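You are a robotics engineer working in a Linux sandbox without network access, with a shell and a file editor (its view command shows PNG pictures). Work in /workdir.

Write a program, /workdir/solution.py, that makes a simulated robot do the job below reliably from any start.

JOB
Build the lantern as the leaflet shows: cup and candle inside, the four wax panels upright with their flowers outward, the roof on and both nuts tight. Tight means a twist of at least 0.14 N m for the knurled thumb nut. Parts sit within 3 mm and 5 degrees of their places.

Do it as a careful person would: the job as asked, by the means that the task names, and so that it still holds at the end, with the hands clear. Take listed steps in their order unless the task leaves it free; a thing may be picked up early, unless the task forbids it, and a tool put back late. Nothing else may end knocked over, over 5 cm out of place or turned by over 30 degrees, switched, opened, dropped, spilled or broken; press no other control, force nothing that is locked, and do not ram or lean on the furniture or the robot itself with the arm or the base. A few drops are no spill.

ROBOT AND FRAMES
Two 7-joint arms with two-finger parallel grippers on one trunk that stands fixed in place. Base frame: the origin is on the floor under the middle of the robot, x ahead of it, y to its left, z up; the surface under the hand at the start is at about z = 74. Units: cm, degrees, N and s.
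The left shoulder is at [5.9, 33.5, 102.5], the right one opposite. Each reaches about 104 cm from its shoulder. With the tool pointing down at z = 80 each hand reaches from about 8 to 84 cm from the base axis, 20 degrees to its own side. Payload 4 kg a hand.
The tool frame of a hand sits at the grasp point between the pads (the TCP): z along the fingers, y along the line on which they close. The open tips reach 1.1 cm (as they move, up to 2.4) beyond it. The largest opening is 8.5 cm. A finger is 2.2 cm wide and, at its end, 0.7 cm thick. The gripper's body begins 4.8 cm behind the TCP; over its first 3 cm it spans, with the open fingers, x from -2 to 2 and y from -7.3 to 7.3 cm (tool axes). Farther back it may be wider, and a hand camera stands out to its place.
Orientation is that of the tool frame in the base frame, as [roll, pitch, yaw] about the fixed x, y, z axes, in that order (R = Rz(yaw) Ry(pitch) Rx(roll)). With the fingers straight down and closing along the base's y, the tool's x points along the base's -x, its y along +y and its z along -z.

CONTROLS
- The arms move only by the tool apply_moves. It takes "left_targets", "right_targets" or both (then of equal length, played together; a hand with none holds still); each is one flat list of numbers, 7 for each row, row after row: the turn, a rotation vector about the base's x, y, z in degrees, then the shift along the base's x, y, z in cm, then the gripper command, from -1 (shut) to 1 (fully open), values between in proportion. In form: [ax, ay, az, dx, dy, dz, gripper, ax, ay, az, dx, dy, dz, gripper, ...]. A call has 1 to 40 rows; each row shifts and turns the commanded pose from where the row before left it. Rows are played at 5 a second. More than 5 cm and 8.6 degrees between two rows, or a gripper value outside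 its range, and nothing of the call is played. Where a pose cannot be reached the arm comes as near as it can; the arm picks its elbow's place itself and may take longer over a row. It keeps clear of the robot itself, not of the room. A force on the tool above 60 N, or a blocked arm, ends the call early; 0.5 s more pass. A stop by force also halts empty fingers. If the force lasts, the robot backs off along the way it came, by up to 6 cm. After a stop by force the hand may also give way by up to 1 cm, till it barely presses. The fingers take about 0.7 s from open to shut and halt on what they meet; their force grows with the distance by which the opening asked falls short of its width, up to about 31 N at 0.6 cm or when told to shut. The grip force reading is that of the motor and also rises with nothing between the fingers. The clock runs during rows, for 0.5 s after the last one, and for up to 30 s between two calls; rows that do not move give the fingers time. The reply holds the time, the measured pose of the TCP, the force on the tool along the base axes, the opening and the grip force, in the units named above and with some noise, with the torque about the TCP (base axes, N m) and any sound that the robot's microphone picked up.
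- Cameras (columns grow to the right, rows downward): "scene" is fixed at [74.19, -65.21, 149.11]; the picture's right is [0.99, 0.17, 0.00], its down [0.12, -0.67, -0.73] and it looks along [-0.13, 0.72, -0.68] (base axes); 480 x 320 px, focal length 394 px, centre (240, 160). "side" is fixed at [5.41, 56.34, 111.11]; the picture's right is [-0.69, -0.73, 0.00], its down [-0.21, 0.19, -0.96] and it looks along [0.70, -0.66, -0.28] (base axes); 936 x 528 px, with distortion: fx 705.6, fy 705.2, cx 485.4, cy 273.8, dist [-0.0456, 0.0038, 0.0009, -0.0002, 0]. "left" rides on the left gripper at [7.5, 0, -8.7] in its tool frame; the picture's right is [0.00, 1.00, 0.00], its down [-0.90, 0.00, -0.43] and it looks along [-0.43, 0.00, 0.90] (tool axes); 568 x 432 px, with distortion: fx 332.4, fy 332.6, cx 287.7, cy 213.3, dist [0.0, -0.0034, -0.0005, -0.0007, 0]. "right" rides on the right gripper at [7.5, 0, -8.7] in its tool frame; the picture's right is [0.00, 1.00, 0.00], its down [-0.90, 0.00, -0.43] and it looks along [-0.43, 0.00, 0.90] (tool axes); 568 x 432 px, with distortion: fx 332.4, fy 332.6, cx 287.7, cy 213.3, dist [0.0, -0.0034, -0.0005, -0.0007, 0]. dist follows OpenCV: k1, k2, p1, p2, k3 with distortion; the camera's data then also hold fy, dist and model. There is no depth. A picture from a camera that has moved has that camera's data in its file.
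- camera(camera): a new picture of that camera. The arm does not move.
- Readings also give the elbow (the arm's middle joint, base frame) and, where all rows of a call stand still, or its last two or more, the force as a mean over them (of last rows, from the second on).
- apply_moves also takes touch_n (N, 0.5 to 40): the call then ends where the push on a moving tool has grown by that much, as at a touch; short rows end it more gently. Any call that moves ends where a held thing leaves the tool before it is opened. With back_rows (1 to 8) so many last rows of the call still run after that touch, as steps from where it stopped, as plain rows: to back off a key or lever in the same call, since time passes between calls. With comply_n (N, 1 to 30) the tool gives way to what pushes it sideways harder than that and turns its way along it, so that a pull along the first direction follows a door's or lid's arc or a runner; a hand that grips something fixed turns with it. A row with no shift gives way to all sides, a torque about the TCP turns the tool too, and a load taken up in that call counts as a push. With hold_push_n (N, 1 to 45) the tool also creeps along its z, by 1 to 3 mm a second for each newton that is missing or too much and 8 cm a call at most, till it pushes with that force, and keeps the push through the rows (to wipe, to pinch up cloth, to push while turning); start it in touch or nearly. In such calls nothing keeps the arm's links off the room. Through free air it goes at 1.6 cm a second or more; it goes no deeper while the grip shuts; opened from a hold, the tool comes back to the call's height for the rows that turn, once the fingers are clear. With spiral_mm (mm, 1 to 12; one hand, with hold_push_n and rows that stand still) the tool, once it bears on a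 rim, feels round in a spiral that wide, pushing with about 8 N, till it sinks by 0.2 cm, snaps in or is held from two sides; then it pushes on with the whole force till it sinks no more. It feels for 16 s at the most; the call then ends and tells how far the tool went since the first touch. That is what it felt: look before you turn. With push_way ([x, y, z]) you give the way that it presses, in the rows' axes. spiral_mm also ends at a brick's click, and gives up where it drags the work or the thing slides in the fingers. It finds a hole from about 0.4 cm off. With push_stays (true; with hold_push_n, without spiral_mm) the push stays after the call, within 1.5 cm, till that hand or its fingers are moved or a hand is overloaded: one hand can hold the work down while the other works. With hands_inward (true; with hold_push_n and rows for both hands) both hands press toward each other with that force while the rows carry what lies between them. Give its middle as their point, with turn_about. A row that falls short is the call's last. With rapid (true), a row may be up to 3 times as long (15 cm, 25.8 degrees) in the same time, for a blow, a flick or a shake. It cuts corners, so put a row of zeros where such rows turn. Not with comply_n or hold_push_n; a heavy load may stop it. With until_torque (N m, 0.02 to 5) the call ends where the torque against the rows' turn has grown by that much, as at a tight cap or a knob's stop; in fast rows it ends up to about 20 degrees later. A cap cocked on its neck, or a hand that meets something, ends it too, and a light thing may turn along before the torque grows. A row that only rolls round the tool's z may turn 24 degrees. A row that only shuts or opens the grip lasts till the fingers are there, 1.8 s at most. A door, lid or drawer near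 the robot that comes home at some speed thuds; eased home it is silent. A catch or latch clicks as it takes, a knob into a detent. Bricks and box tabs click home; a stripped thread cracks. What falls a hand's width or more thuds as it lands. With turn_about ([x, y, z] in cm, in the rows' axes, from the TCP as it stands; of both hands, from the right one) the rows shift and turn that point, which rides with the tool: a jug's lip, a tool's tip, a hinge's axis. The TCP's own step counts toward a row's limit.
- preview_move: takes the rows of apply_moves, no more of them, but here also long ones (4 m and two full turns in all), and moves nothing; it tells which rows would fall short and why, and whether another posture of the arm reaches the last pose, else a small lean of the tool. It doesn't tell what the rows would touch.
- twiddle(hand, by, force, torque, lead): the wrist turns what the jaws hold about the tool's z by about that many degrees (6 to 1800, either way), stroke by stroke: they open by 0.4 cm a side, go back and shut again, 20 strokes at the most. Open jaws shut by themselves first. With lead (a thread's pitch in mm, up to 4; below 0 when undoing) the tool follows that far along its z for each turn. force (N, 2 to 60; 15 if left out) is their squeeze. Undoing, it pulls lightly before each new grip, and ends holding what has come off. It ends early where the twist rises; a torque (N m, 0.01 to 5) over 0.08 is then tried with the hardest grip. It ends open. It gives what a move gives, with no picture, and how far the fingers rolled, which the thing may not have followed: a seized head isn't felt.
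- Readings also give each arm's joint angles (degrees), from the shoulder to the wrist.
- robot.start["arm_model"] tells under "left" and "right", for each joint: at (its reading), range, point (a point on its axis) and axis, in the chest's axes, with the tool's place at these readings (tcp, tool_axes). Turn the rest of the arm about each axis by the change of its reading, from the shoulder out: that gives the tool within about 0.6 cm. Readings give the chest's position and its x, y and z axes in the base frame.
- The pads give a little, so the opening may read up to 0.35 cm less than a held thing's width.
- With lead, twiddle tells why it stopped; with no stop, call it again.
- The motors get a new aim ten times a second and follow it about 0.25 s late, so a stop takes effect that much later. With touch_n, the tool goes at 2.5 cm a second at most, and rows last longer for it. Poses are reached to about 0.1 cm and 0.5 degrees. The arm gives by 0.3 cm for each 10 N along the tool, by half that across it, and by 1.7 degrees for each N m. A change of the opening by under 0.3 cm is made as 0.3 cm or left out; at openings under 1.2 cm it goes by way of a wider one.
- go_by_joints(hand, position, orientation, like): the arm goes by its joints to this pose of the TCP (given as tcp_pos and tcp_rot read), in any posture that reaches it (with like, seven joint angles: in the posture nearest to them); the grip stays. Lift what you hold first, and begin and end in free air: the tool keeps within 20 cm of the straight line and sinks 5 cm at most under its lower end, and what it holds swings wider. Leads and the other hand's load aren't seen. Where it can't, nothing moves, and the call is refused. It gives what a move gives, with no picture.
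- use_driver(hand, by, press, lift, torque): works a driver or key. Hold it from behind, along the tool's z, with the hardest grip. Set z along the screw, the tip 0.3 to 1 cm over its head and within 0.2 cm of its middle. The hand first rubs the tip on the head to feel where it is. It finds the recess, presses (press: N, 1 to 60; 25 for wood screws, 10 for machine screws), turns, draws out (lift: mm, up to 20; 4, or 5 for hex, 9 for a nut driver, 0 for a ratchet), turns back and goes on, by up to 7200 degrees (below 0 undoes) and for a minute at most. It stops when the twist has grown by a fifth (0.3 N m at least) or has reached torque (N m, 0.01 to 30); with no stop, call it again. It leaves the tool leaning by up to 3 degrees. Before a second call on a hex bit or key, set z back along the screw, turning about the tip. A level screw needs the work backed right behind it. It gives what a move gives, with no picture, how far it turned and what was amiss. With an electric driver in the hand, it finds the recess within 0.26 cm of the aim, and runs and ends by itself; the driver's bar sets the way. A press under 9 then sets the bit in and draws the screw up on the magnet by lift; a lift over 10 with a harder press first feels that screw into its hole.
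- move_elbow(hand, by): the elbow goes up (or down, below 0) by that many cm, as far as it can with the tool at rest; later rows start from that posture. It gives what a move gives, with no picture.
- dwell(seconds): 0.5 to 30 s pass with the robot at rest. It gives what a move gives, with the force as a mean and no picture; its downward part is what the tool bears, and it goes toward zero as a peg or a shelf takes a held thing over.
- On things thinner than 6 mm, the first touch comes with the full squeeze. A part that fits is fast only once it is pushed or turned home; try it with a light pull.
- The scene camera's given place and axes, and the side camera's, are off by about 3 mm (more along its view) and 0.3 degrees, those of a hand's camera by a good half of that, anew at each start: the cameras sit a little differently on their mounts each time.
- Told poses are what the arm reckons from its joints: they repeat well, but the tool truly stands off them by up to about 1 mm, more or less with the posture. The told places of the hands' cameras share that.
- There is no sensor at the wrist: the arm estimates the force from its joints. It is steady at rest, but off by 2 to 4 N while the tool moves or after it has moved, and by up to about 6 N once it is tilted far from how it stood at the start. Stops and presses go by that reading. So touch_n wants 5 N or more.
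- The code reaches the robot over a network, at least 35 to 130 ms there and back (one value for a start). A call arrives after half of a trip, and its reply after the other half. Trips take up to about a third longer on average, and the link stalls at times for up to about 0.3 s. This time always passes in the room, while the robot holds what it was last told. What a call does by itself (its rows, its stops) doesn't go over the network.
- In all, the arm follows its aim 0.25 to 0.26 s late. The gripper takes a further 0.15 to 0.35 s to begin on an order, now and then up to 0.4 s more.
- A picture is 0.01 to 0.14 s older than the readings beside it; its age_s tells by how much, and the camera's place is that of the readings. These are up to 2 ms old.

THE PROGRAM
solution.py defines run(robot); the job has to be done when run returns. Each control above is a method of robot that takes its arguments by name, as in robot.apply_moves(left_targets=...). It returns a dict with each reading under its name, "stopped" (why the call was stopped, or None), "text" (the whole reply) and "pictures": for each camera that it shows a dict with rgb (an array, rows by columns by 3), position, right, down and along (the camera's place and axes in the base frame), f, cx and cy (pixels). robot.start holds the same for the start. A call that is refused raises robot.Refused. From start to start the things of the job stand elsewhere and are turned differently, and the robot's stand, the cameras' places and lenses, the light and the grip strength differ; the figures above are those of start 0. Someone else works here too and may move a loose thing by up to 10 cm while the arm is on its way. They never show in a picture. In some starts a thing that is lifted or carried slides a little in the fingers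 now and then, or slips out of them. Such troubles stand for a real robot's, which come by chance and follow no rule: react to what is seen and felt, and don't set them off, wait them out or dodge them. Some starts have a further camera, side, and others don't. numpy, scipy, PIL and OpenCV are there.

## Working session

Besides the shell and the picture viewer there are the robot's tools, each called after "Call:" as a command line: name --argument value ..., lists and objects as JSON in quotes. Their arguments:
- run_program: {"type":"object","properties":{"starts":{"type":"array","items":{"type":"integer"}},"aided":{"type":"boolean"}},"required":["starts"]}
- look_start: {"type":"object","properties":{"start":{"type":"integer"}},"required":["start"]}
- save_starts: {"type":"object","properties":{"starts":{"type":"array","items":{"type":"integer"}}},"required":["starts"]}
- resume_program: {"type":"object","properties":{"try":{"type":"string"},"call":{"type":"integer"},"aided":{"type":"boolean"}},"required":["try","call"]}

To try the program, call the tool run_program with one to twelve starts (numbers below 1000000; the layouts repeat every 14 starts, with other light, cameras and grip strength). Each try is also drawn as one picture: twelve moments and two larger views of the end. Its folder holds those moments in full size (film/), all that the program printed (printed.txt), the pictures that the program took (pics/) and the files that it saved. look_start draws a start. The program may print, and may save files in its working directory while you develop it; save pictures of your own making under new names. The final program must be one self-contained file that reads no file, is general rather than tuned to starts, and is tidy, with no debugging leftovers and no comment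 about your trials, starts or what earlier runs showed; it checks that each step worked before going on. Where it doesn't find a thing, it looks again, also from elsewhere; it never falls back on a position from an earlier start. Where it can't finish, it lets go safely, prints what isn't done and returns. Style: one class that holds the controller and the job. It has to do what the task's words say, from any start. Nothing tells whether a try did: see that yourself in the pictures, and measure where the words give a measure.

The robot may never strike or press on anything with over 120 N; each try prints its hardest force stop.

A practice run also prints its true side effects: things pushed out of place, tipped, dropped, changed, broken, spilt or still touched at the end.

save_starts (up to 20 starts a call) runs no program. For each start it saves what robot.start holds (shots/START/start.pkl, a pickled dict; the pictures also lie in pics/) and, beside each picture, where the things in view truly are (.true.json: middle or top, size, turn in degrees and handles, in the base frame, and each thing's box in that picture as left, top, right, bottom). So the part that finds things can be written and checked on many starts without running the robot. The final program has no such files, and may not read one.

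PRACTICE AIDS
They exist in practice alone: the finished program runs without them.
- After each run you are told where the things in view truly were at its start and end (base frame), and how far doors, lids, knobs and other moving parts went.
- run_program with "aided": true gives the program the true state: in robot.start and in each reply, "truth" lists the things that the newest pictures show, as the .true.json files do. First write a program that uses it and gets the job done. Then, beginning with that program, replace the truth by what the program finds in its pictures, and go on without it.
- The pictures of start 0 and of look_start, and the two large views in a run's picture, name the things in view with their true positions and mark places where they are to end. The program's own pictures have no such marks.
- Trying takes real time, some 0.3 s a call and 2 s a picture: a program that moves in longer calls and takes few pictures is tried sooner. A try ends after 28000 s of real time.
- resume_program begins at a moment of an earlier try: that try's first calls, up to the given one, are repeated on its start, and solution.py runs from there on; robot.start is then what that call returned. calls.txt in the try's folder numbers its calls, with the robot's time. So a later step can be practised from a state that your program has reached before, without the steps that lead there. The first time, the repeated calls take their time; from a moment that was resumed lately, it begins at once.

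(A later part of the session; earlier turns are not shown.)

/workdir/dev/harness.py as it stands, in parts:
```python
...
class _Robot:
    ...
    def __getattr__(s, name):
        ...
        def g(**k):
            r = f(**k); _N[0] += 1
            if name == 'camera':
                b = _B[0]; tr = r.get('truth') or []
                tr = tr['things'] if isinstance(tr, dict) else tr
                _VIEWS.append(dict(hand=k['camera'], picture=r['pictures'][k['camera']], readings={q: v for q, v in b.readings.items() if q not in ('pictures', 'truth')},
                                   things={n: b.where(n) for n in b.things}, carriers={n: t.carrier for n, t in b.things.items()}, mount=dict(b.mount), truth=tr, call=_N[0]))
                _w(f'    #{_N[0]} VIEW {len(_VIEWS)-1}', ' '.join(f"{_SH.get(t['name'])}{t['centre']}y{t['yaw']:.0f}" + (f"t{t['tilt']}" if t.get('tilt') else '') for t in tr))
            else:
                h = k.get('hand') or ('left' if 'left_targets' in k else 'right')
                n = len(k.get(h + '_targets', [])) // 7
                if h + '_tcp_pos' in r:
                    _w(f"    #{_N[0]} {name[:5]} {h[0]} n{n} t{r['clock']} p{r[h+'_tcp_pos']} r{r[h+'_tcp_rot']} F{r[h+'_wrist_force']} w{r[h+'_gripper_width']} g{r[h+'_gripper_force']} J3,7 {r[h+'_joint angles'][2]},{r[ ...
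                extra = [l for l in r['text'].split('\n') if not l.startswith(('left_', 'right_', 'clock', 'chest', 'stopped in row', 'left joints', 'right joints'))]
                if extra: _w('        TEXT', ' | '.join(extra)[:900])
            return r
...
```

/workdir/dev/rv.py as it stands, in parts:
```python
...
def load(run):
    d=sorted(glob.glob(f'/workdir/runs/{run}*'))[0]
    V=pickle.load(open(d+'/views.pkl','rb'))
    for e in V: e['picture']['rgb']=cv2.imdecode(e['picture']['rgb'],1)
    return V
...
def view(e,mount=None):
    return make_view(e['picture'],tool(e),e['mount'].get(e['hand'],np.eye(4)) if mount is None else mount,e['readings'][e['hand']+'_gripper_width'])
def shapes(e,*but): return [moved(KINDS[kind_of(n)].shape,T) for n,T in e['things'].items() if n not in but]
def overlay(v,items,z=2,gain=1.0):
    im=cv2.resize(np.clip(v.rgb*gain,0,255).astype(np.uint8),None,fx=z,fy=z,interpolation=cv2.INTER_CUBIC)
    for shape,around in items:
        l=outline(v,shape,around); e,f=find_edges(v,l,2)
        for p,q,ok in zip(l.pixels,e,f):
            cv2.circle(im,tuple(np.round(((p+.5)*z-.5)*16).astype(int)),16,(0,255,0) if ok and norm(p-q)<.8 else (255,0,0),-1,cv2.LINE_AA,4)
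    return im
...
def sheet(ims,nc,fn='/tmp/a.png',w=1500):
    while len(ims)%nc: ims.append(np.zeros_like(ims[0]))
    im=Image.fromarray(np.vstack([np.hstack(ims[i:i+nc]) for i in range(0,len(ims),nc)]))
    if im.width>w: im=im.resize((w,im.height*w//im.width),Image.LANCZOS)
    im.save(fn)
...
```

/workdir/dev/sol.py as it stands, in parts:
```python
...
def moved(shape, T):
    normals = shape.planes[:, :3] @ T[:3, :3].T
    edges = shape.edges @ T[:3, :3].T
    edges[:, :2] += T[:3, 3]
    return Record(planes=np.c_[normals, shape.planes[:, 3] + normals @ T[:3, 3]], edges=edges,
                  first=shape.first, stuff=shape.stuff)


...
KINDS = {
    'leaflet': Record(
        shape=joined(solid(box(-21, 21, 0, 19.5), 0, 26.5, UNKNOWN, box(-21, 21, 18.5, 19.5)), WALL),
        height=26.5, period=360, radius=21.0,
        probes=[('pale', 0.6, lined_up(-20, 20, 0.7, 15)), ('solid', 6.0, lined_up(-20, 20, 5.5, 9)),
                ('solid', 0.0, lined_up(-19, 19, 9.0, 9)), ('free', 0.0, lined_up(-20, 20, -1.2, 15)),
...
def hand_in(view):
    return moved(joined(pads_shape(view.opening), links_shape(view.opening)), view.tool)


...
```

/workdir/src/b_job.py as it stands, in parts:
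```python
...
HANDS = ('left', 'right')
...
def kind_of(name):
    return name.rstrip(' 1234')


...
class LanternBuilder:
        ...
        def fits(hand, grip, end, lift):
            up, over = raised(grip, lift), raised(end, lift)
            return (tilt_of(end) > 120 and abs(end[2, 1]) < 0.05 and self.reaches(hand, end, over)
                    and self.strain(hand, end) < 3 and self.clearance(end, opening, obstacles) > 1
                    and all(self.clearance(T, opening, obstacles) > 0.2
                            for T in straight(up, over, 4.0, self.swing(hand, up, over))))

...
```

Call:
run_program --starts '[2,5,6,8]' --aided true

```text
start 2: the program ran to its end; ended at 1856 s after 828 calls; force stops 0; side effects: wl rack tipped; picture: runs/026_start2/film.png
truly, at the start (base frame, cm): lantern frame middle [56.0, 0.9, 79.0], turned 135.0 degrees; candle cup middle [62.3, 18.0, 75.1], turned 93.0 degrees; votive candle middle [54.0, -15.1, 76.7], turned 150.0 degrees; flower wax panel middle [39.8, 2.4, 78.2], turned -39.0 degrees; flower wax panel middle [42.8, 6.2, 78.2], turned -39.0 degrees; flower wax panel middle [45.8, 9.9, 78.2], turned -39.0 degrees; flower wax panel middle [48.8, 13.7, 78.2], turned -39.0 degrees; lantern roof middle [70.8, -4.2, 76.3], turned -139.0 degrees; knurled thumb nut middle [59.5, 26.9, 74.8], turned 136.0 degrees; knurled thumb nut middle [65.1, 5.2, 74.8], turned 59.0 degrees; slotted panel block middle [44.3, 8.0, 75.0], turned -39.0 degrees
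truly, at the end (base frame, cm): lantern frame middle [56.0, 0.9, 79.0], turned 135.0 degrees; candle cup middle [62.3, 18.0, 75.1], turned 93.0 degrees; votive candle middle [54.0, -15.1, 76.7], turned 150.0 degrees; flower wax panel middle [52.9, -2.2, 79.0], turned -45.0 degrees; flower wax panel middle [51.2, 24.9, 77.6], turned 113.0 degrees; flower wax panel middle [69.0, -30.8, 77.6], turned -53.0 degrees; flower wax panel middle [59.1, -2.2, 79.0], turned 45.0 degrees; lantern roof middle [70.8, -4.2, 76.3], turned -139.0 degrees; knurled thumb nut middle [59.5, 26.9, 74.8], turned 136.0 degrees; knurled thumb nut middle [65.1, 5.2, 74.8], turned 59.0 degrees; slotted panel block middle [47.2, 2.6, 78.8], turned -13.0 degrees
Setback: dropped on purpose.
Setback: dropped on purpose.
Setback: dropped on purpose.
Setback: the toppled panel 3 is no longer where it was.
Setback: the panel 3 does not sit right in the fingers.
Setback: the panel 3 does not sit right in the fingers.
Setback: the frame is no longer where it was.
Setback: the panel 2 does not sit right in the fingers.
Setback: the panel 2 was not found.
Setback: the panel 2 was not found.
Setback: the panel 2 was not found.
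Setback: the panel 2 was not found.
Setback: the panel 2 was not found.
Setback: the panel 2 was not found.
Setback: the panel 2 was not found.
Setback: the panel 2 was not found.
Not done: panel 2, panel 3.

start 5: the program ran to its end; ended at 1541 s after 678 calls; force stops 0; side effects: none; picture: runs/026_start5/film.png
truly, at the start (base frame, cm): lantern frame middle [58.8, -5.4, 79.0], turned 166.0 degrees; candle cup middle [74.8, -13.4, 75.1], turned -21.0 degrees; votive candle middle [81.3, -10.0, 76.7], turned 125.0 degrees; flower wax panel middle [42.1, 5.1, 78.2], turned -62.0 degrees; flower wax panel middle [46.4, 7.4, 78.2], turned -62.0 degrees; flower wax panel middle [50.6, 9.6, 78.2], turned -62.0 degrees; flower wax panel middle [54.9, 11.8, 78.2], turned -62.0 degrees; lantern roof middle [70.9, -33.4, 76.3], turned -38.0 degrees; knurled thumb nut middle [57.7, -21.9, 74.8], turned 84.0 degrees; knurled thumb nut middle [36.5, -2.3, 74.8], turned 171.0 degrees; slotted panel block middle [48.5, 8.5, 75.0], turned -62.0 degrees; lantern leaflet middle [86.3, 10.6, 87.3], turned -41.0 degrees
truly, at the end (base frame, cm): lantern frame middle [55.4, -4.5, 79.0], turned -150.0 degrees; candle cup middle [74.8, -13.4, 75.1], turned -21.0 degrees; votive candle middle [81.3, -10.0, 76.7], turned 125.0 degrees; flower wax panel middle [53.2, -0.7, 79.0], turned -150.0 degrees; flower wax panel middle [59.2, -2.2, 79.0], turned 120.0 degrees; flower wax panel middle [40.2, -11.3, 74.2], turned 103.0 degrees; flower wax panel middle [51.6, -6.7, 79.0], turned -60.0 degrees; lantern roof middle [70.9, -33.4, 76.3], turned -38.0 degrees; knurled thumb nut middle [57.7, -21.9, 74.8], turned 84.0 degrees; knurled thumb nut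 middle [36.5, -2.3, 74.8], turned 171.0 degrees; slotted panel block middle [48.5, 8.5, 75.0], turned -62.0 degrees
Setback: dropped on purpose.
Setback: the toppled panel 4 is no longer where it was.
Setback: dropped on purpose.
Setback: dropped on purpose.
Setback: the panel 3 does not sit right in the fingers.
Setback: the panel 3 does not sit right in the fingers.
Setback: the panel 2 slipped out of the fingers.
Setback: the panel 3 was not found.
Setback: the panel 3 was not found.
Setback: the panel 3 was not found.
Setback: the panel 3 was not found.
Setback: there is no way to put the toppled panel 3 where it is needed.
Setback: the panel 3 was not found.
Setback: the panel 3 was not found.
Setback: the panel 3 was not found.
Not done: panel 3.

start 6: the program ran to its end; ended at 258 s after 111 calls; force stops 0; side effects: none; picture: runs/026_start6/film.png
truly, at the start (base frame, cm): lantern frame middle [59.8, 3.0, 79.0], turned -142.0 degrees; candle cup middle [70.6, -33.9, 75.1], turned 144.0 degrees; votive candle middle [55.1, -9.6, 76.7], turned 21.0 degrees; flower wax panel middle [46.4, 7.8, 78.2], turned -37.0 degrees; flower wax panel middle [49.3, 11.7, 78.2], turned -37.0 degrees; flower wax panel middle [52.2, 15.5, 78.2], turned -37.0 degrees; flower wax panel middle [55.0, 19.4, 78.2], turned -37.0 degrees; lantern roof middle [74.1, -11.3, 76.3], turned -90.0 degrees; knurled thumb nut middle [52.6, -15.1, 74.8], turned -120.0 degrees; knurled thumb nut middle [66.5, -23.7, 74.8], turned -75.0 degrees; slotted panel block middle [50.7, 13.6, 75.0], turned -37.0 degrees; lantern leaflet middle [78.9, 19.3, 87.3], turned -45.0 degrees
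truly, at the end (base frame, cm): lantern frame middle [59.8, 3.0, 79.0], turned -142.0 degrees; candle cup middle [70.6, -33.9, 75.1], turned 144.0 degrees; votive candle middle [55.1, -9.6, 76.7], turned 21.0 degrees; flower wax panel middle [46.4, 7.8, 78.2], turned -37.0 degrees; flower wax panel middle [49.3, 11.7, 78.2], turned -37.0 degrees; flower wax panel middle [52.1, 15.5, 78.2], turned -37.0 degrees; flower wax panel middle [56.8, 22.7, 75.6], turned -41.0 degrees; lantern roof middle [74.1, -11.3, 76.3], turned -90.0 degrees; knurled thumb nut middle [52.6, -15.1, 74.8], turned -120.0 degrees; knurled thumb nut middle [66.5, -23.7, 74.8], turned -75.0 degrees; slotted panel block middle [50.7, 13.6, 75.0], turned -37.0 degrees; lantern leaflet middle [78.9, 19.3, 87.3], turned -45.0 degrees
Setback: dropped on purpose.
Setback: there is no way to put the toppled panel 4 where it is needed.
Setback: there is no way to put the toppled panel 4 where it is needed.
Setback: there is no way to put the toppled panel 4 where it is needed.
Not done: panel 1, panel 2, panel 3, panel 4.

start 8: the program ran to its end; ended at 1847 s after 1017 calls; force stops 0; side effects: none; picture: runs/026_start8/film.png
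truly, at the start (base frame, cm): lantern frame middle [66.2, 1.8, 79.0], turned 83.0 degrees; candle cup middle [41.9, 6.2, 75.1], turned 57.0 degrees; votive candle middle [72.1, -22.9, 76.7], turned -30.0 degrees; flower wax panel middle [45.3, 15.9, 78.2], turned -43.0 degrees; flower wax panel middle [48.5, 19.4, 78.2], turned -43.0 degrees; flower wax panel middle [51.8, 22.9, 78.2], turned -43.0 degrees; flower wax panel middle [55.1, 26.4, 78.2], turned -43.0 degrees; lantern roof middle [84.1, -4.1, 76.3], turned -153.0 degrees; knurled thumb nut middle [71.8, 13.6, 74.8], turned -114.0 degrees; knurled thumb nut middle [60.6, 12.0, 74.8], turned 73.0 degrees; slotted panel block middle [50.2, 21.2, 75.0], turned -43.0 degrees; lantern leaflet middle [88.8, 24.3, 87.3], turned -48.0 degrees
truly, at the end (base frame, cm): lantern frame middle [57.7, 0.9, 79.0], turned 82.0 degrees; candle cup middle [41.9, 6.2, 75.1], turned 57.0 degrees; votive candle middle [72.1, -22.9, 76.7], turned -30.0 degrees; flower wax panel middle [58.3, 5.2, 79.0], turned -8.0 degrees; flower wax panel middle [62.1, 0.2, 79.0], turned 82.0 degrees; flower wax panel middle [53.3, 1.5, 79.0], turned -98.0 degrees; flower wax panel middle [57.2, -3.5, 79.0], turned -8.0 degrees; lantern roof middle [84.1, -4.1, 76.3], turned -153.0 degrees; knurled thumb nut middle [71.8, 13.6, 74.8], turned -114.0 degrees; knurled thumb nut middle [60.6, 12.0, 74.8], turned 73.0 degrees; slotted panel block middle [50.0, 21.2, 75.0], turned -44.0 degrees
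Setback: dropped on purpose.
Setback: the panel 4 does not go into its seat.
Setback: the panel 4 does not go into its seat.
Setback: the panel 4 slipped out of the fingers.
Setback: dropped on purpose.
Setback: dropped on purpose.
Setback: dropped on purpose.
Setback: the panel 3 does not go into its seat.
Setback: the panel 3 does not go into its seat.
Setback: something is in the way of the panel 3.
Setback: the panel 3 does not go into its seat.
Setback: something is in the way of the panel 3.
Setback: the panel 3 does not go into its seat.
Setback: something is in the way of the panel 3.
The lantern is built.
```

```bash
cd /workdir; cat > dev/lp.sh <<'E'
#!/bin/sh
# lp.sh RUN : toppled-panel log
python3 - "$1" <<'P'
import sys,re,glob
L=open(glob.glob(f'/workdir/runs/{sys.argv[1]}*/log.txt')[0]).read().split('\n'); last=None; fits=[]
for l in L:
    l=re.sub(r' +',' ',l).replace(', ',',').replace('[ ','[').replace(' ]',']')
    if l.startswith(' fit toppled'): fits.append(l); continue
    if fits: print(max(fits,key=lambda s:float(s.split()[4])).replace('toppled panel','tp')); fits=[]
    if 'VIEW' in l:
        t=' '.join(p for p in re.findall(r'(?:panel|block)\[[^ ]*',l) if 't' in p.split(']')[1] or ('78.2]' not in p and '79.0]' not in p and '75.0]' not in p))
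        print(' '+' '.join(l.split()[:3]),t if t!=last else ''); last=t; continue
    if 'flowers' in l or 'mount' in l or re.match(r' fit (frame|roof|cup|nut|candle)',l): continue
    print(re.sub(r' J3,7 \S+','',l.replace(' apply ',' '))[:200])
P
E
chmod +x dev/lp.sh; dev/lp.sh 026_start2 > /tmp/l.txt; grep -n "^ [>!]\|fit tp" /tmp/l.txt | grep -v "let_go\|ready_frame\|install\|inspect" | head -60 | cut -c1-150
```

```text
1: > survey
28: > calibrate left
36: > calibrate right
45: > pick left panel 3 <[42.77 6.26 81.61] y-38.6 t0.0>
68: > survey
106: > find_toppled_panel 4 recs panel 4
114: fit tp sup 0.93 n 243 d [0.26 0.12 0.05] r [-1.46 1.24 1.28] -> <[40.37 3.97 78.85] y51.3 t54.9>
154: > find_toppled_panel 10 recs panel 4
162: fit tp sup 0.92 n 244 d [-0. 0.14 0.08] r [-1.25 0.91 1.31] -> <[40.36 3.96 78.88] y51.2 t54.5>
164: > tip toppled panel 4
165: > pick right toppled panel 4 <[40.61 4.29 80.96] y51.3 t10.5>
170: fit tp sup 0.55 n 206 d [-0.13 -0.17 0.29] r [0.12 0.15 0.14] -> <[40.23 3.8 79.17] y51.6 t54.5>
173: fit tp sup 0.54 n 222 d [0.02 0.02 -0.04] r [0.01 0.01 0.01] -> <[40.25 3.81 79.14] y51.6 t54.5>
178: > seat right block <[0. 2.4 0.6] y0.0 t0.0>
222: > survey
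248: > pick left panel 4 <[39.35 2.09 81.57] y-38.6 t6.1>
266: > seat left frame <[0. 4.4 1.4] y180.0 t0.0>
293: > pick left panel 1 <[48.79 13.86 81.61] y-38.9 t0.3>
314: > survey
348: > find_toppled_panel 4 recs panel 3
356: fit tp sup 0.82 n 275 d [-0. 0.15 0.2] r [0.09 0.51 1.08] -> <[46.41 11.14 79.] y51.7 t53.3>
393: > find_toppled_panel 10 recs panel 3
401: fit tp sup 0.80 n 322 d [0. 0.13 0.07] r [0.56 0.02 1.06] -> <[46.41 11.11 78.87] y51.5 t52.6>
403: > tip toppled panel 3
404: > pick left toppled panel 3 <[46.71 11.46 80.93] y51.0 t2.4>
407: fit tp sup 0.81 n 154 d [-0.01 -0. 0.01] r [-0.14 -0.17 -0.17] -> <[46.41 11.11 78.88] y51.1 t52.6>
410: fit tp sup 0.79 n 174 d [-0.02 0.02 -0.01] r [0.01 0.02 0.02] -> <[46.39 11.14 78.87] y51.1 t52.6>
415: > seat left block <[0. -7.2 0.6] y0.0 t0.0>
428: > survey
451: > pick left panel 1 <[48.89 13.8 81.61] y-39.0 t0.3>
468: > seat left frame <[-4.4 0. 1.4] y-90.0 t0.0>
493: > pick right panel 3 <[42.89 6.36 81.61] y141.2 t0.2>
516: > survey
548: > find_toppled_panel 4 recs panel 3
556: fit tp sup 0.80 n 161 d [-0.18 0.1 -1.25] r [-6.89 5.38 -3.79] -> <[44.43 7.61 77.55] y-129.0 t44.3>
558: > tip toppled panel 3
559: > pick right toppled panel 3 <[44.41 7.58 79.67] y51.3 t20.7>
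564: fit tp sup 0.00 n 0 d [0. 0. 0.] r [-0. 0. 0.] -> <[44.43 7.61 77.55] y-129.0 t44.3>
565: ! pick: the toppled panel 3 is no longer where it was
566: ! tip: the toppled panel 3 is no longer where it was
567: > survey
597: > find_toppled_panel 4 recs panel 3
605: fit tp sup 0.84 n 188 d [-0.2 0.14 -1.24] r [-6.75 5.71 1.12] -> <[44.44 7.64 77.56] y-129.0 t44.2>
607: > tip toppled panel 3
608: > pick left toppled panel 3 <[44.42 7.61 79.68] y-128.8 t20.8>
611: fit tp sup 0.81 n 80 d [-0.01 -0.06 -0.06] r [-0.1 -0.13 0.17] -> <[44.43 7.58 77.51] y-128.7 t44.2>
614: fit tp sup 0.74 n 85 d [-0.15 -0.18 -0.23] r [-0.03 -0.04 0.05] -> <[44.27 7.4 77.28] y-128.6 t44.2>
617: fit tp sup 0.75 n 81 d [-0.19 -0.21 -0.27] r [0.02 0.02 -0.03] -> <[44.08 7.19 77.] y-128.6 t44.2>
623: > seat left block <[0. -7.2 0.6] y0.0 t0.0>
627: ! seat: the panel 3 does not sit right in the fingers
628: ! tip: the panel 3 does not sit right in the fingers
629: > put_back left
630: > seat left block <[0. -7.2 0.6] y0.0 t0.0>
634: ! seat: the panel 3 does not sit right in the fingers
635: ! put_back: the panel 3 does not sit right in the fingers
636: > set_down left <[51. 25. 74.] y113.0 t0.0> 12.00
642: > survey
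672: > find_toppled_panel 4 recs panel 3
680: fit tp sup 0.40 n 183 d [-0.26 -0.2 -0.03] r [-0.94 -3.71 1.64] -> <[44.2 9.94 78.77] y141.6 t51.5>
714: > find_toppled_panel 10 recs panel 3
```

```bash
cd /workdir; sed -n '163,221p;415,427p;556,641p' /tmp/l.txt | grep -v "^ #[0-9]* [lr] n[0-9]* t.*106\.\|fit panel sup 0.9\|104\.0\|103\.9" | cut -c1-175 | sed -n '1,22p;55,75p;88,130p'
```

```text
 > ready_frame
 > tip toppled panel 4
 > pick right toppled panel 4 <[40.61 4.29 80.96] y51.3 t10.5>
 #84 r n16 t197.7 p[40.14,3.75,84.22] r[180.0,-10.7,51.4] F[0.5,1.2,3.2] w8.5 g0.1 
 #85 VIEW 28 
 fit tp sup 0.55 n 206 d [-0.13 -0.17 0.29] r [0.12 0.15 0.14] -> <[40.23 3.8 79.17] y51.6 t54.5>
 #86 r n2 t198.8 p[40.33,3.92,83.11] r[180.0,-10.7,51.4] F[0.5,1.1,3.5] w8.5 g0.0 
 #87 VIEW 29 
 fit tp sup 0.54 n 222 d [0.02 0.02 -0.04] r [0.01 0.01 0.01] -> <[40.25 3.81 79.14] y51.6 t54.5>
 #88 r n3 t200.0 p[40.42,4.02,81.97] r[-179.8,-10.2,51.4] F[-0.6,1.5,0.9] w8.5 g0.1 
 #89 r n1 t200.8 p[40.41,4.0,81.65] r[-179.8,-10.2,51.4] F[-0.3,1.9,2.5] w8.5 g0.0 
 #90 r n1 t201.5 p[40.52,4.2,81.26] r[-179.8,-10.3,51.4] F[0.9,0.1,4.5] w8.5 g0.2 
 #91 r n1 t203.1 p[40.55,4.15,81.27] r[-179.9,-10.3,51.4] F[0.6,0.9,3.8] w7.84 g40.9 
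 > seat right block <[0. 2.4 0.6] y0.0 t0.0>
 #92 r n11 t206.1 p[43.57,7.32,89.72] r[-180.0,24.9,51.2] F[-1.5,-1.9,3.5] w7.84 g41.2 L<[42.74 6.28 84.64] y141.2 t0.3>
 #93 VIEW 30 panel[39.6,2.2,78.2]y-39t6 panel[42.8,6.3,87.9]y-39
 fit panel sup 0.77 n 232 d [-0.05 -0.06 -0.36] r [0.08 -0.21 0.02] -> <[42.69 6.22 84.27] y141.2 t0.5>
 fit block sup 0.47 n 230 d [0.04 -0.01 -0.] r [0. -0. 0.06] -> <[44.29 8.13 74.] y141.4 t0.0>
 #94 r n1 t207.0 p[43.72,7.36,89.9] r[-180.0,25.7,51.7] F[-0.8,-2.1,0.9] w7.84 g41.3 L<[42.8 6.19 84.47] y141.7 t0.4>
 #95 r n15 t210.5 p[43.93,7.71,82.43] r[-180.0,25.7,51.1] F[-4.1,-0.8,2.6] w7.84 g41.3 L<[43. 6.55 77.] y141.1 t0.4>
 #96 r n1 t211.3 p[43.7,7.55,81.96] r[-180.0,25.7,51.2] F[-0.7,-1.0,2.8] w7.84 g41.0 L<[42.77 6.39 76.53] y141.2 t0.4>
 #97 r n1 t212.0 p[43.7,7.4,81.76] r[-180.0,25.7,51.1] F[-2.2,-0.7,3.0] w7.84 g41.0 L<[42.77 6.24 76.33] y141.1 t0.4>
 > let_go right panel 4
 #124 r n1 t249.7 p[43.66,7.33,80.02] r[-180.0,25.3,51.1] F[-0.2,-0.3,3.0] w8.5 g0.1 
 #125 r n7 t251.6 p[45.08,9.19,85.06] r[-180.0,25.3,51.1] F[-3.1,-2.4,0.4] w8.5 g0.1 
 > seat left block <[0. -7.2 0.6] y0.0 t0.0>
 #223 l n11 t430.9 p[49.71,14.91,89.74] r[-179.8,35.2,51.1] F[0.9,-0.5,0.6] w7.84 g41.7 L<[48.81 13.82 84.71] y141.0 t0.2>
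 #224 VIEW 63 panel[45.6,9.7,78.2]y-39t6 panel[48.9,13.9,88.2]y-39t4
 fit panel sup 0.56 n 195 d [-0.09 -0.07 -0.03] r [-2. 1.83 0.38] -> <[48.72 13.75 84.68] y141.4 t2.8>
 fit block sup 0.68 n 212 d [0.04 -0.05 -0.] r [-0. 0. -0.12] -> <[44.34 8.14 74.] y141.1 t0.0>
 #225 l n1 t432.0 p[49.67,14.73,89.45] r[179.6,32.2,50.7] F[-1.3,0.1,0.0] w7.84 g42.0 L<[48.88 13.75 84.32] y141.3 t0.3>
 #226 l n15 t435.5 p[49.96,15.01,82.14] r[179.9,32.7,50.8] F[0.6,1.5,-1.2] w7.84 g41.8 L<[49.13 14.01 77.02] y141.2 t0.3>
 #227 l n1 t436.3 p[49.76,14.91,81.73] r[179.9,32.7,50.8] F[0.1,1.6,-0.2] w7.84 g41.3 L<[48.93 13.91 76.61] y141.2 t0.3>
 #228 l n1 t437.0 p[49.74,14.75,81.41] r[179.9,32.7,50.8] F[1.2,1.6,0.1] w7.84 g41.0 L<[48.91 13.75 76.29] y141.2 t0.3>
 #229 l n15 t440.6 p[49.7,14.62,79.73] r[179.7,32.5,50.2] F[-0.7,-0.8,5.8] w7.84 g41.5 L<[48.88 13.64 74.61] y140.7 t0.1>
 > let_go left panel 3
 #230 l n1 t442.1 p[49.7,14.63,79.74] r[179.8,32.5,50.3] F[-0.1,-0.3,-1.7] w8.5 g0.0 
 #231 l n7 t444.1 p[51.58,17.03,84.03] r[179.7,32.5,50.3] F[-0.9,0.0,-1.0] w8.5 g0.1 
 fit tp sup 0.80 n 161 d [-0.18 0.1 -1.25] r [-6.89 5.38 -3.79] -> <[44.43 7.61 77.55] y-129.0 t44.3>
 > ready_frame
 > tip toppled panel 3
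 > pick right toppled panel 3 <[44.41 7.58 79.67] y51.3 t20.7>
 #302 r n18 t576.9 p[45.2,8.49,82.75] r[-179.9,20.6,51.0] F[-1.1,-1.4,3.2] w8.5 g0.0 
 fit block sup 0.66 n 762 d [-0.01 -0.19 -0.] r [-0. -0. 1.19] -> <[44.39 8.21 74.] y141.2 t0.0>
 fit panel sup 0.03 n 59 d [-0.1 -0.27 -0.] r [0.65 -0.53 0.2] -> <[48.8 13.55 74.6] y141.4 t0.8>
 fit panel sup 0.09 n 60 d [0.05 -0.19 -0.01] r [-0.12 0.04 0.6] -> <[48.95 13.62 74.59] y141.8 t3.9>
 fit panel sup 0.03 n 58 d [-0.56 0.12 0.02] r [0.52 -0.4 0.16] -> <[48.34 13.93 74.62] y141.4 t3.3>
 fit panel sup 0.82 n 83 d [0.01 0.08 -0.] r [-3.93 3.16 -0.23] -> <[45.9 10.15 74.6] y141.0 t5.0>
 fit panel sup 0.26 n 83 d [-0.43 0.39 0.] r [-0.12 0.1 -0.11] -> <[45.46 10.47 74.6] y141.1 t3.8>
 fit panel sup 0.85 n 83 d [-0.1 -0. 0.] r [-1.64 1.31 -0.1] -> <[45.8 10.07 74.6] y141.1 t6.1>
 fit panel sup 0.11 n 80 d [0.23 -0.25 -0.] r [1.07 -0.86 -0.07] -> <[43.12 6.08 74.6] y141.1 t1.4>
 fit panel sup 0.11 n 80 d [0.33 -0.16 0.01] r [-0.63 0.47 0.47] -> <[43.21 6.17 74.61] y141.7 t3.2>
 fit panel sup 0.10 n 80 d [0.16 0.16 -0.02] r [-0.53 0.45 0.2] -> <[43.04 6.49 74.58] y141.4 t4.7>
 fit panel sup 0.17 n 62 d [0.41 0.29 -0.] r [-3.54 2.85 0.37] -> <[40.29 2.89 74.6] y141.6 t4.5>
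 fit panel sup 0.08 n 50 d [-0.01 0.42 0.02] r [-0.95 0.64 1.45] -> <[39.87 3.01 74.62] y142.6 t2.9>
 fit panel sup 0.13 n 64 d [0.26 -0.33 0.01] r [1.14 -0.88 0.43] -> <[40.14 2.26 74.61] y141.6 t2.6>
 fit panel sup 0.13 n 95 d [0.55 -0.07 -0.38] r [-0.28 1.3 0.41] -> <[59.68 4.05 75.02] y135.4 t1.3>
 fit panel sup 0.11 n 161 d [0.6 -0.07 -0.36] r [-0.28 1.02 0.83] -> <[59.73 4.05 75.64] y135.8 t1.1>
 fit panel sup 0.16 n 160 d [-0.52 -0.23 0.4] r [1.2 -0.2 -0.14] -> <[58.61 3.88 77.] y134.9 t1.2>
 fit panel sup 0.03 n 85 d [0.03 -0.04 -0.07] r [0.38 0.14 0.09] -> <[52.94 4.07 75.33] y-134.9 t0.4>
 fit panel sup 0.19 n 123 d [-0.48 -0.24 -0.21] r [2.06 0.39 1.14] -> <[52.43 3.88 75.79] y-133.9 t2.1>
 fit panel sup 0.29 n 90 d [-0.86 0.4 0.28] r [7.14 6.74 -0.35] -> <[52.05 4.51 76.88] y-135.4 t9.8>
 > find_toppled_panel 4 recs panel 3
 #315 l n23 t606.6 p[43.82,8.85,91.01] r[179.7,-0.3,-152.8] F[0.5,0.1,-0.4] w8.5 g0.1 
 #316 VIEW 87 
 #317 l n19 t611.0 p[43.81,8.75,90.99] r[-180.0,0.1,-32.6] F[-0.9,0.0,0.2] w8.5 g0.0 
 #318 VIEW 88 
 #319 l n19 t615.4 p[43.77,8.69,91.06] r[-179.8,0.2,87.2] F[-0.4,-0.2,-0.7] w8.5 g0.0 
 #320 VIEW 89 
 fit tp sup 0.84 n 188 d [-0.2 0.14 -1.24] r [-6.75 5.71 1.12] -> <[44.44 7.64 77.56] y-129.0 t44.2>
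 > ready_frame
 > tip toppled panel 3
 > pick left toppled panel 3 <[44.42 7.61 79.68] y-128.8 t20.8>
 #321 l n35 t624.1 p[45.32,8.66,82.61] r[179.9,-21.0,-128.5] F[-0.2,0.3,-0.2] w8.5 g0.0 
 #322 VIEW 90 
 fit tp sup 0.81 n 80 d [-0.01 -0.06 -0.06] r [-0.1 -0.13 0.17] -> <[44.43 7.58 77.51] y-128.7 t44.2>
 #323 l n2 t625.2 p[44.84,8.1,81.37] r[179.9,-20.9,-128.5] F[1.3,1.0,1.0] w8.5 g0.1 
 #324 VIEW 91 
 fit tp sup 0.74 n 85 d [-0.15 -0.18 -0.23] r [-0.03 -0.04 0.05] -> <[44.27 7.4 77.28] y-128.6 t44.2>
 #325 l n1 t626.0 p[44.63,7.94,81.17] r[180.0,-20.6,-128.9] F[1.0,1.4,-0.3] w8.5 g0.0 
 #326 VIEW 92 
 fit tp sup 0.75 n 81 d [-0.19 -0.21 -0.27] r [0.02 0.02 -0.03] -> <[44.08 7.19 77.] y-128.6 t44.2>
 #327 l n1 t626.9 p[44.48,7.67,80.86] r[179.9,-20.7,-128.9] F[1.5,1.1,-0.3] w8.5 g0.0 
 #328 l n3 t628.0 p[44.16,7.35,79.83] r[-179.5,-20.8,-128.6] F[0.7,1.0,1.7] w8.5 g0.0 
 #329 l n1 t628.8 p[44.24,7.33,79.53] r[-179.7,-21.3,-128.5] F[0.5,0.0,1.4] w8.5 g0.1 
 #330 l n1 t629.7 p[44.07,7.16,79.15] r[-179.7,-21.3,-128.5] F[-0.1,0.6,0.7] w8.5 g0.1 
```

```bash
cd /workdir/dev; cat > t_tp.py <<'E'
from rv import *
V=load(sys.argv[1]); ims=[]
for i in map(int,sys.argv[2].split(',')):
    e=V[i]; v=view(e); n=next((n for n in e['things'] if 'toppled' in n or e['carriers'][n] in HANDS),None)
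    items=[(moved(KINDS[kind_of(n)].shape,e['things'][n]),[hand_in(v),*shapes(e,n)])] if n else []
    im=overlay(v,items,1); cv2.putText(im,str(i),(4,22),0,.8,(255,255,0),2); ims.append(im)
sheet(ims,int(sys.argv[3]) if len(sys.argv)>3 else 3,w=1400)
E
sed -n '165,180p;415,418p;559,564p;608,626p' /tmp/l.txt | grep VIEW | cut -c1-100
```

```text
 #85 VIEW 28 
 #87 VIEW 29 
 #93 VIEW 30 panel[39.6,2.2,78.2]y-39t6 panel[42.8,6.3,87.9]y-39
 #224 VIEW 63 panel[45.6,9.7,78.2]y-39t6 panel[48.9,13.9,88.2]y-39t4
 #303 VIEW 82 
 #322 VIEW 90 
 #324 VIEW 91 
 #326 VIEW 92 
 #333 VIEW 93 panel[49.0,14.0,89.9]y141t1 panel[46.0,10.2,78.2]y-39t6
```

```bash
cd /workdir && wc -l src/*.py dev/a_v8.py dev/b_v8.py && cat mk.sh && ls runs | tail -5
```

```text
   629 src/a_vision.py
   951 src/b_job.py
   621 dev/a_v8.py
   894 dev/b_v8.py
  3095 total
#!/bin/sh
cd /workdir
if [ "$1" = final ]; then cat src/a_vision.py src/b_job.py > solution.py; else cat src/a_vision.py src/b_job.py dev/harness.py $1 > solution.py; fi
cat src/a_vision.py src/b_job.py > dev/sol.py
python -m py_compile solution.py && wc -l solution.py
025_start279
026_start2
026_start5
026_start6
026_start8
```

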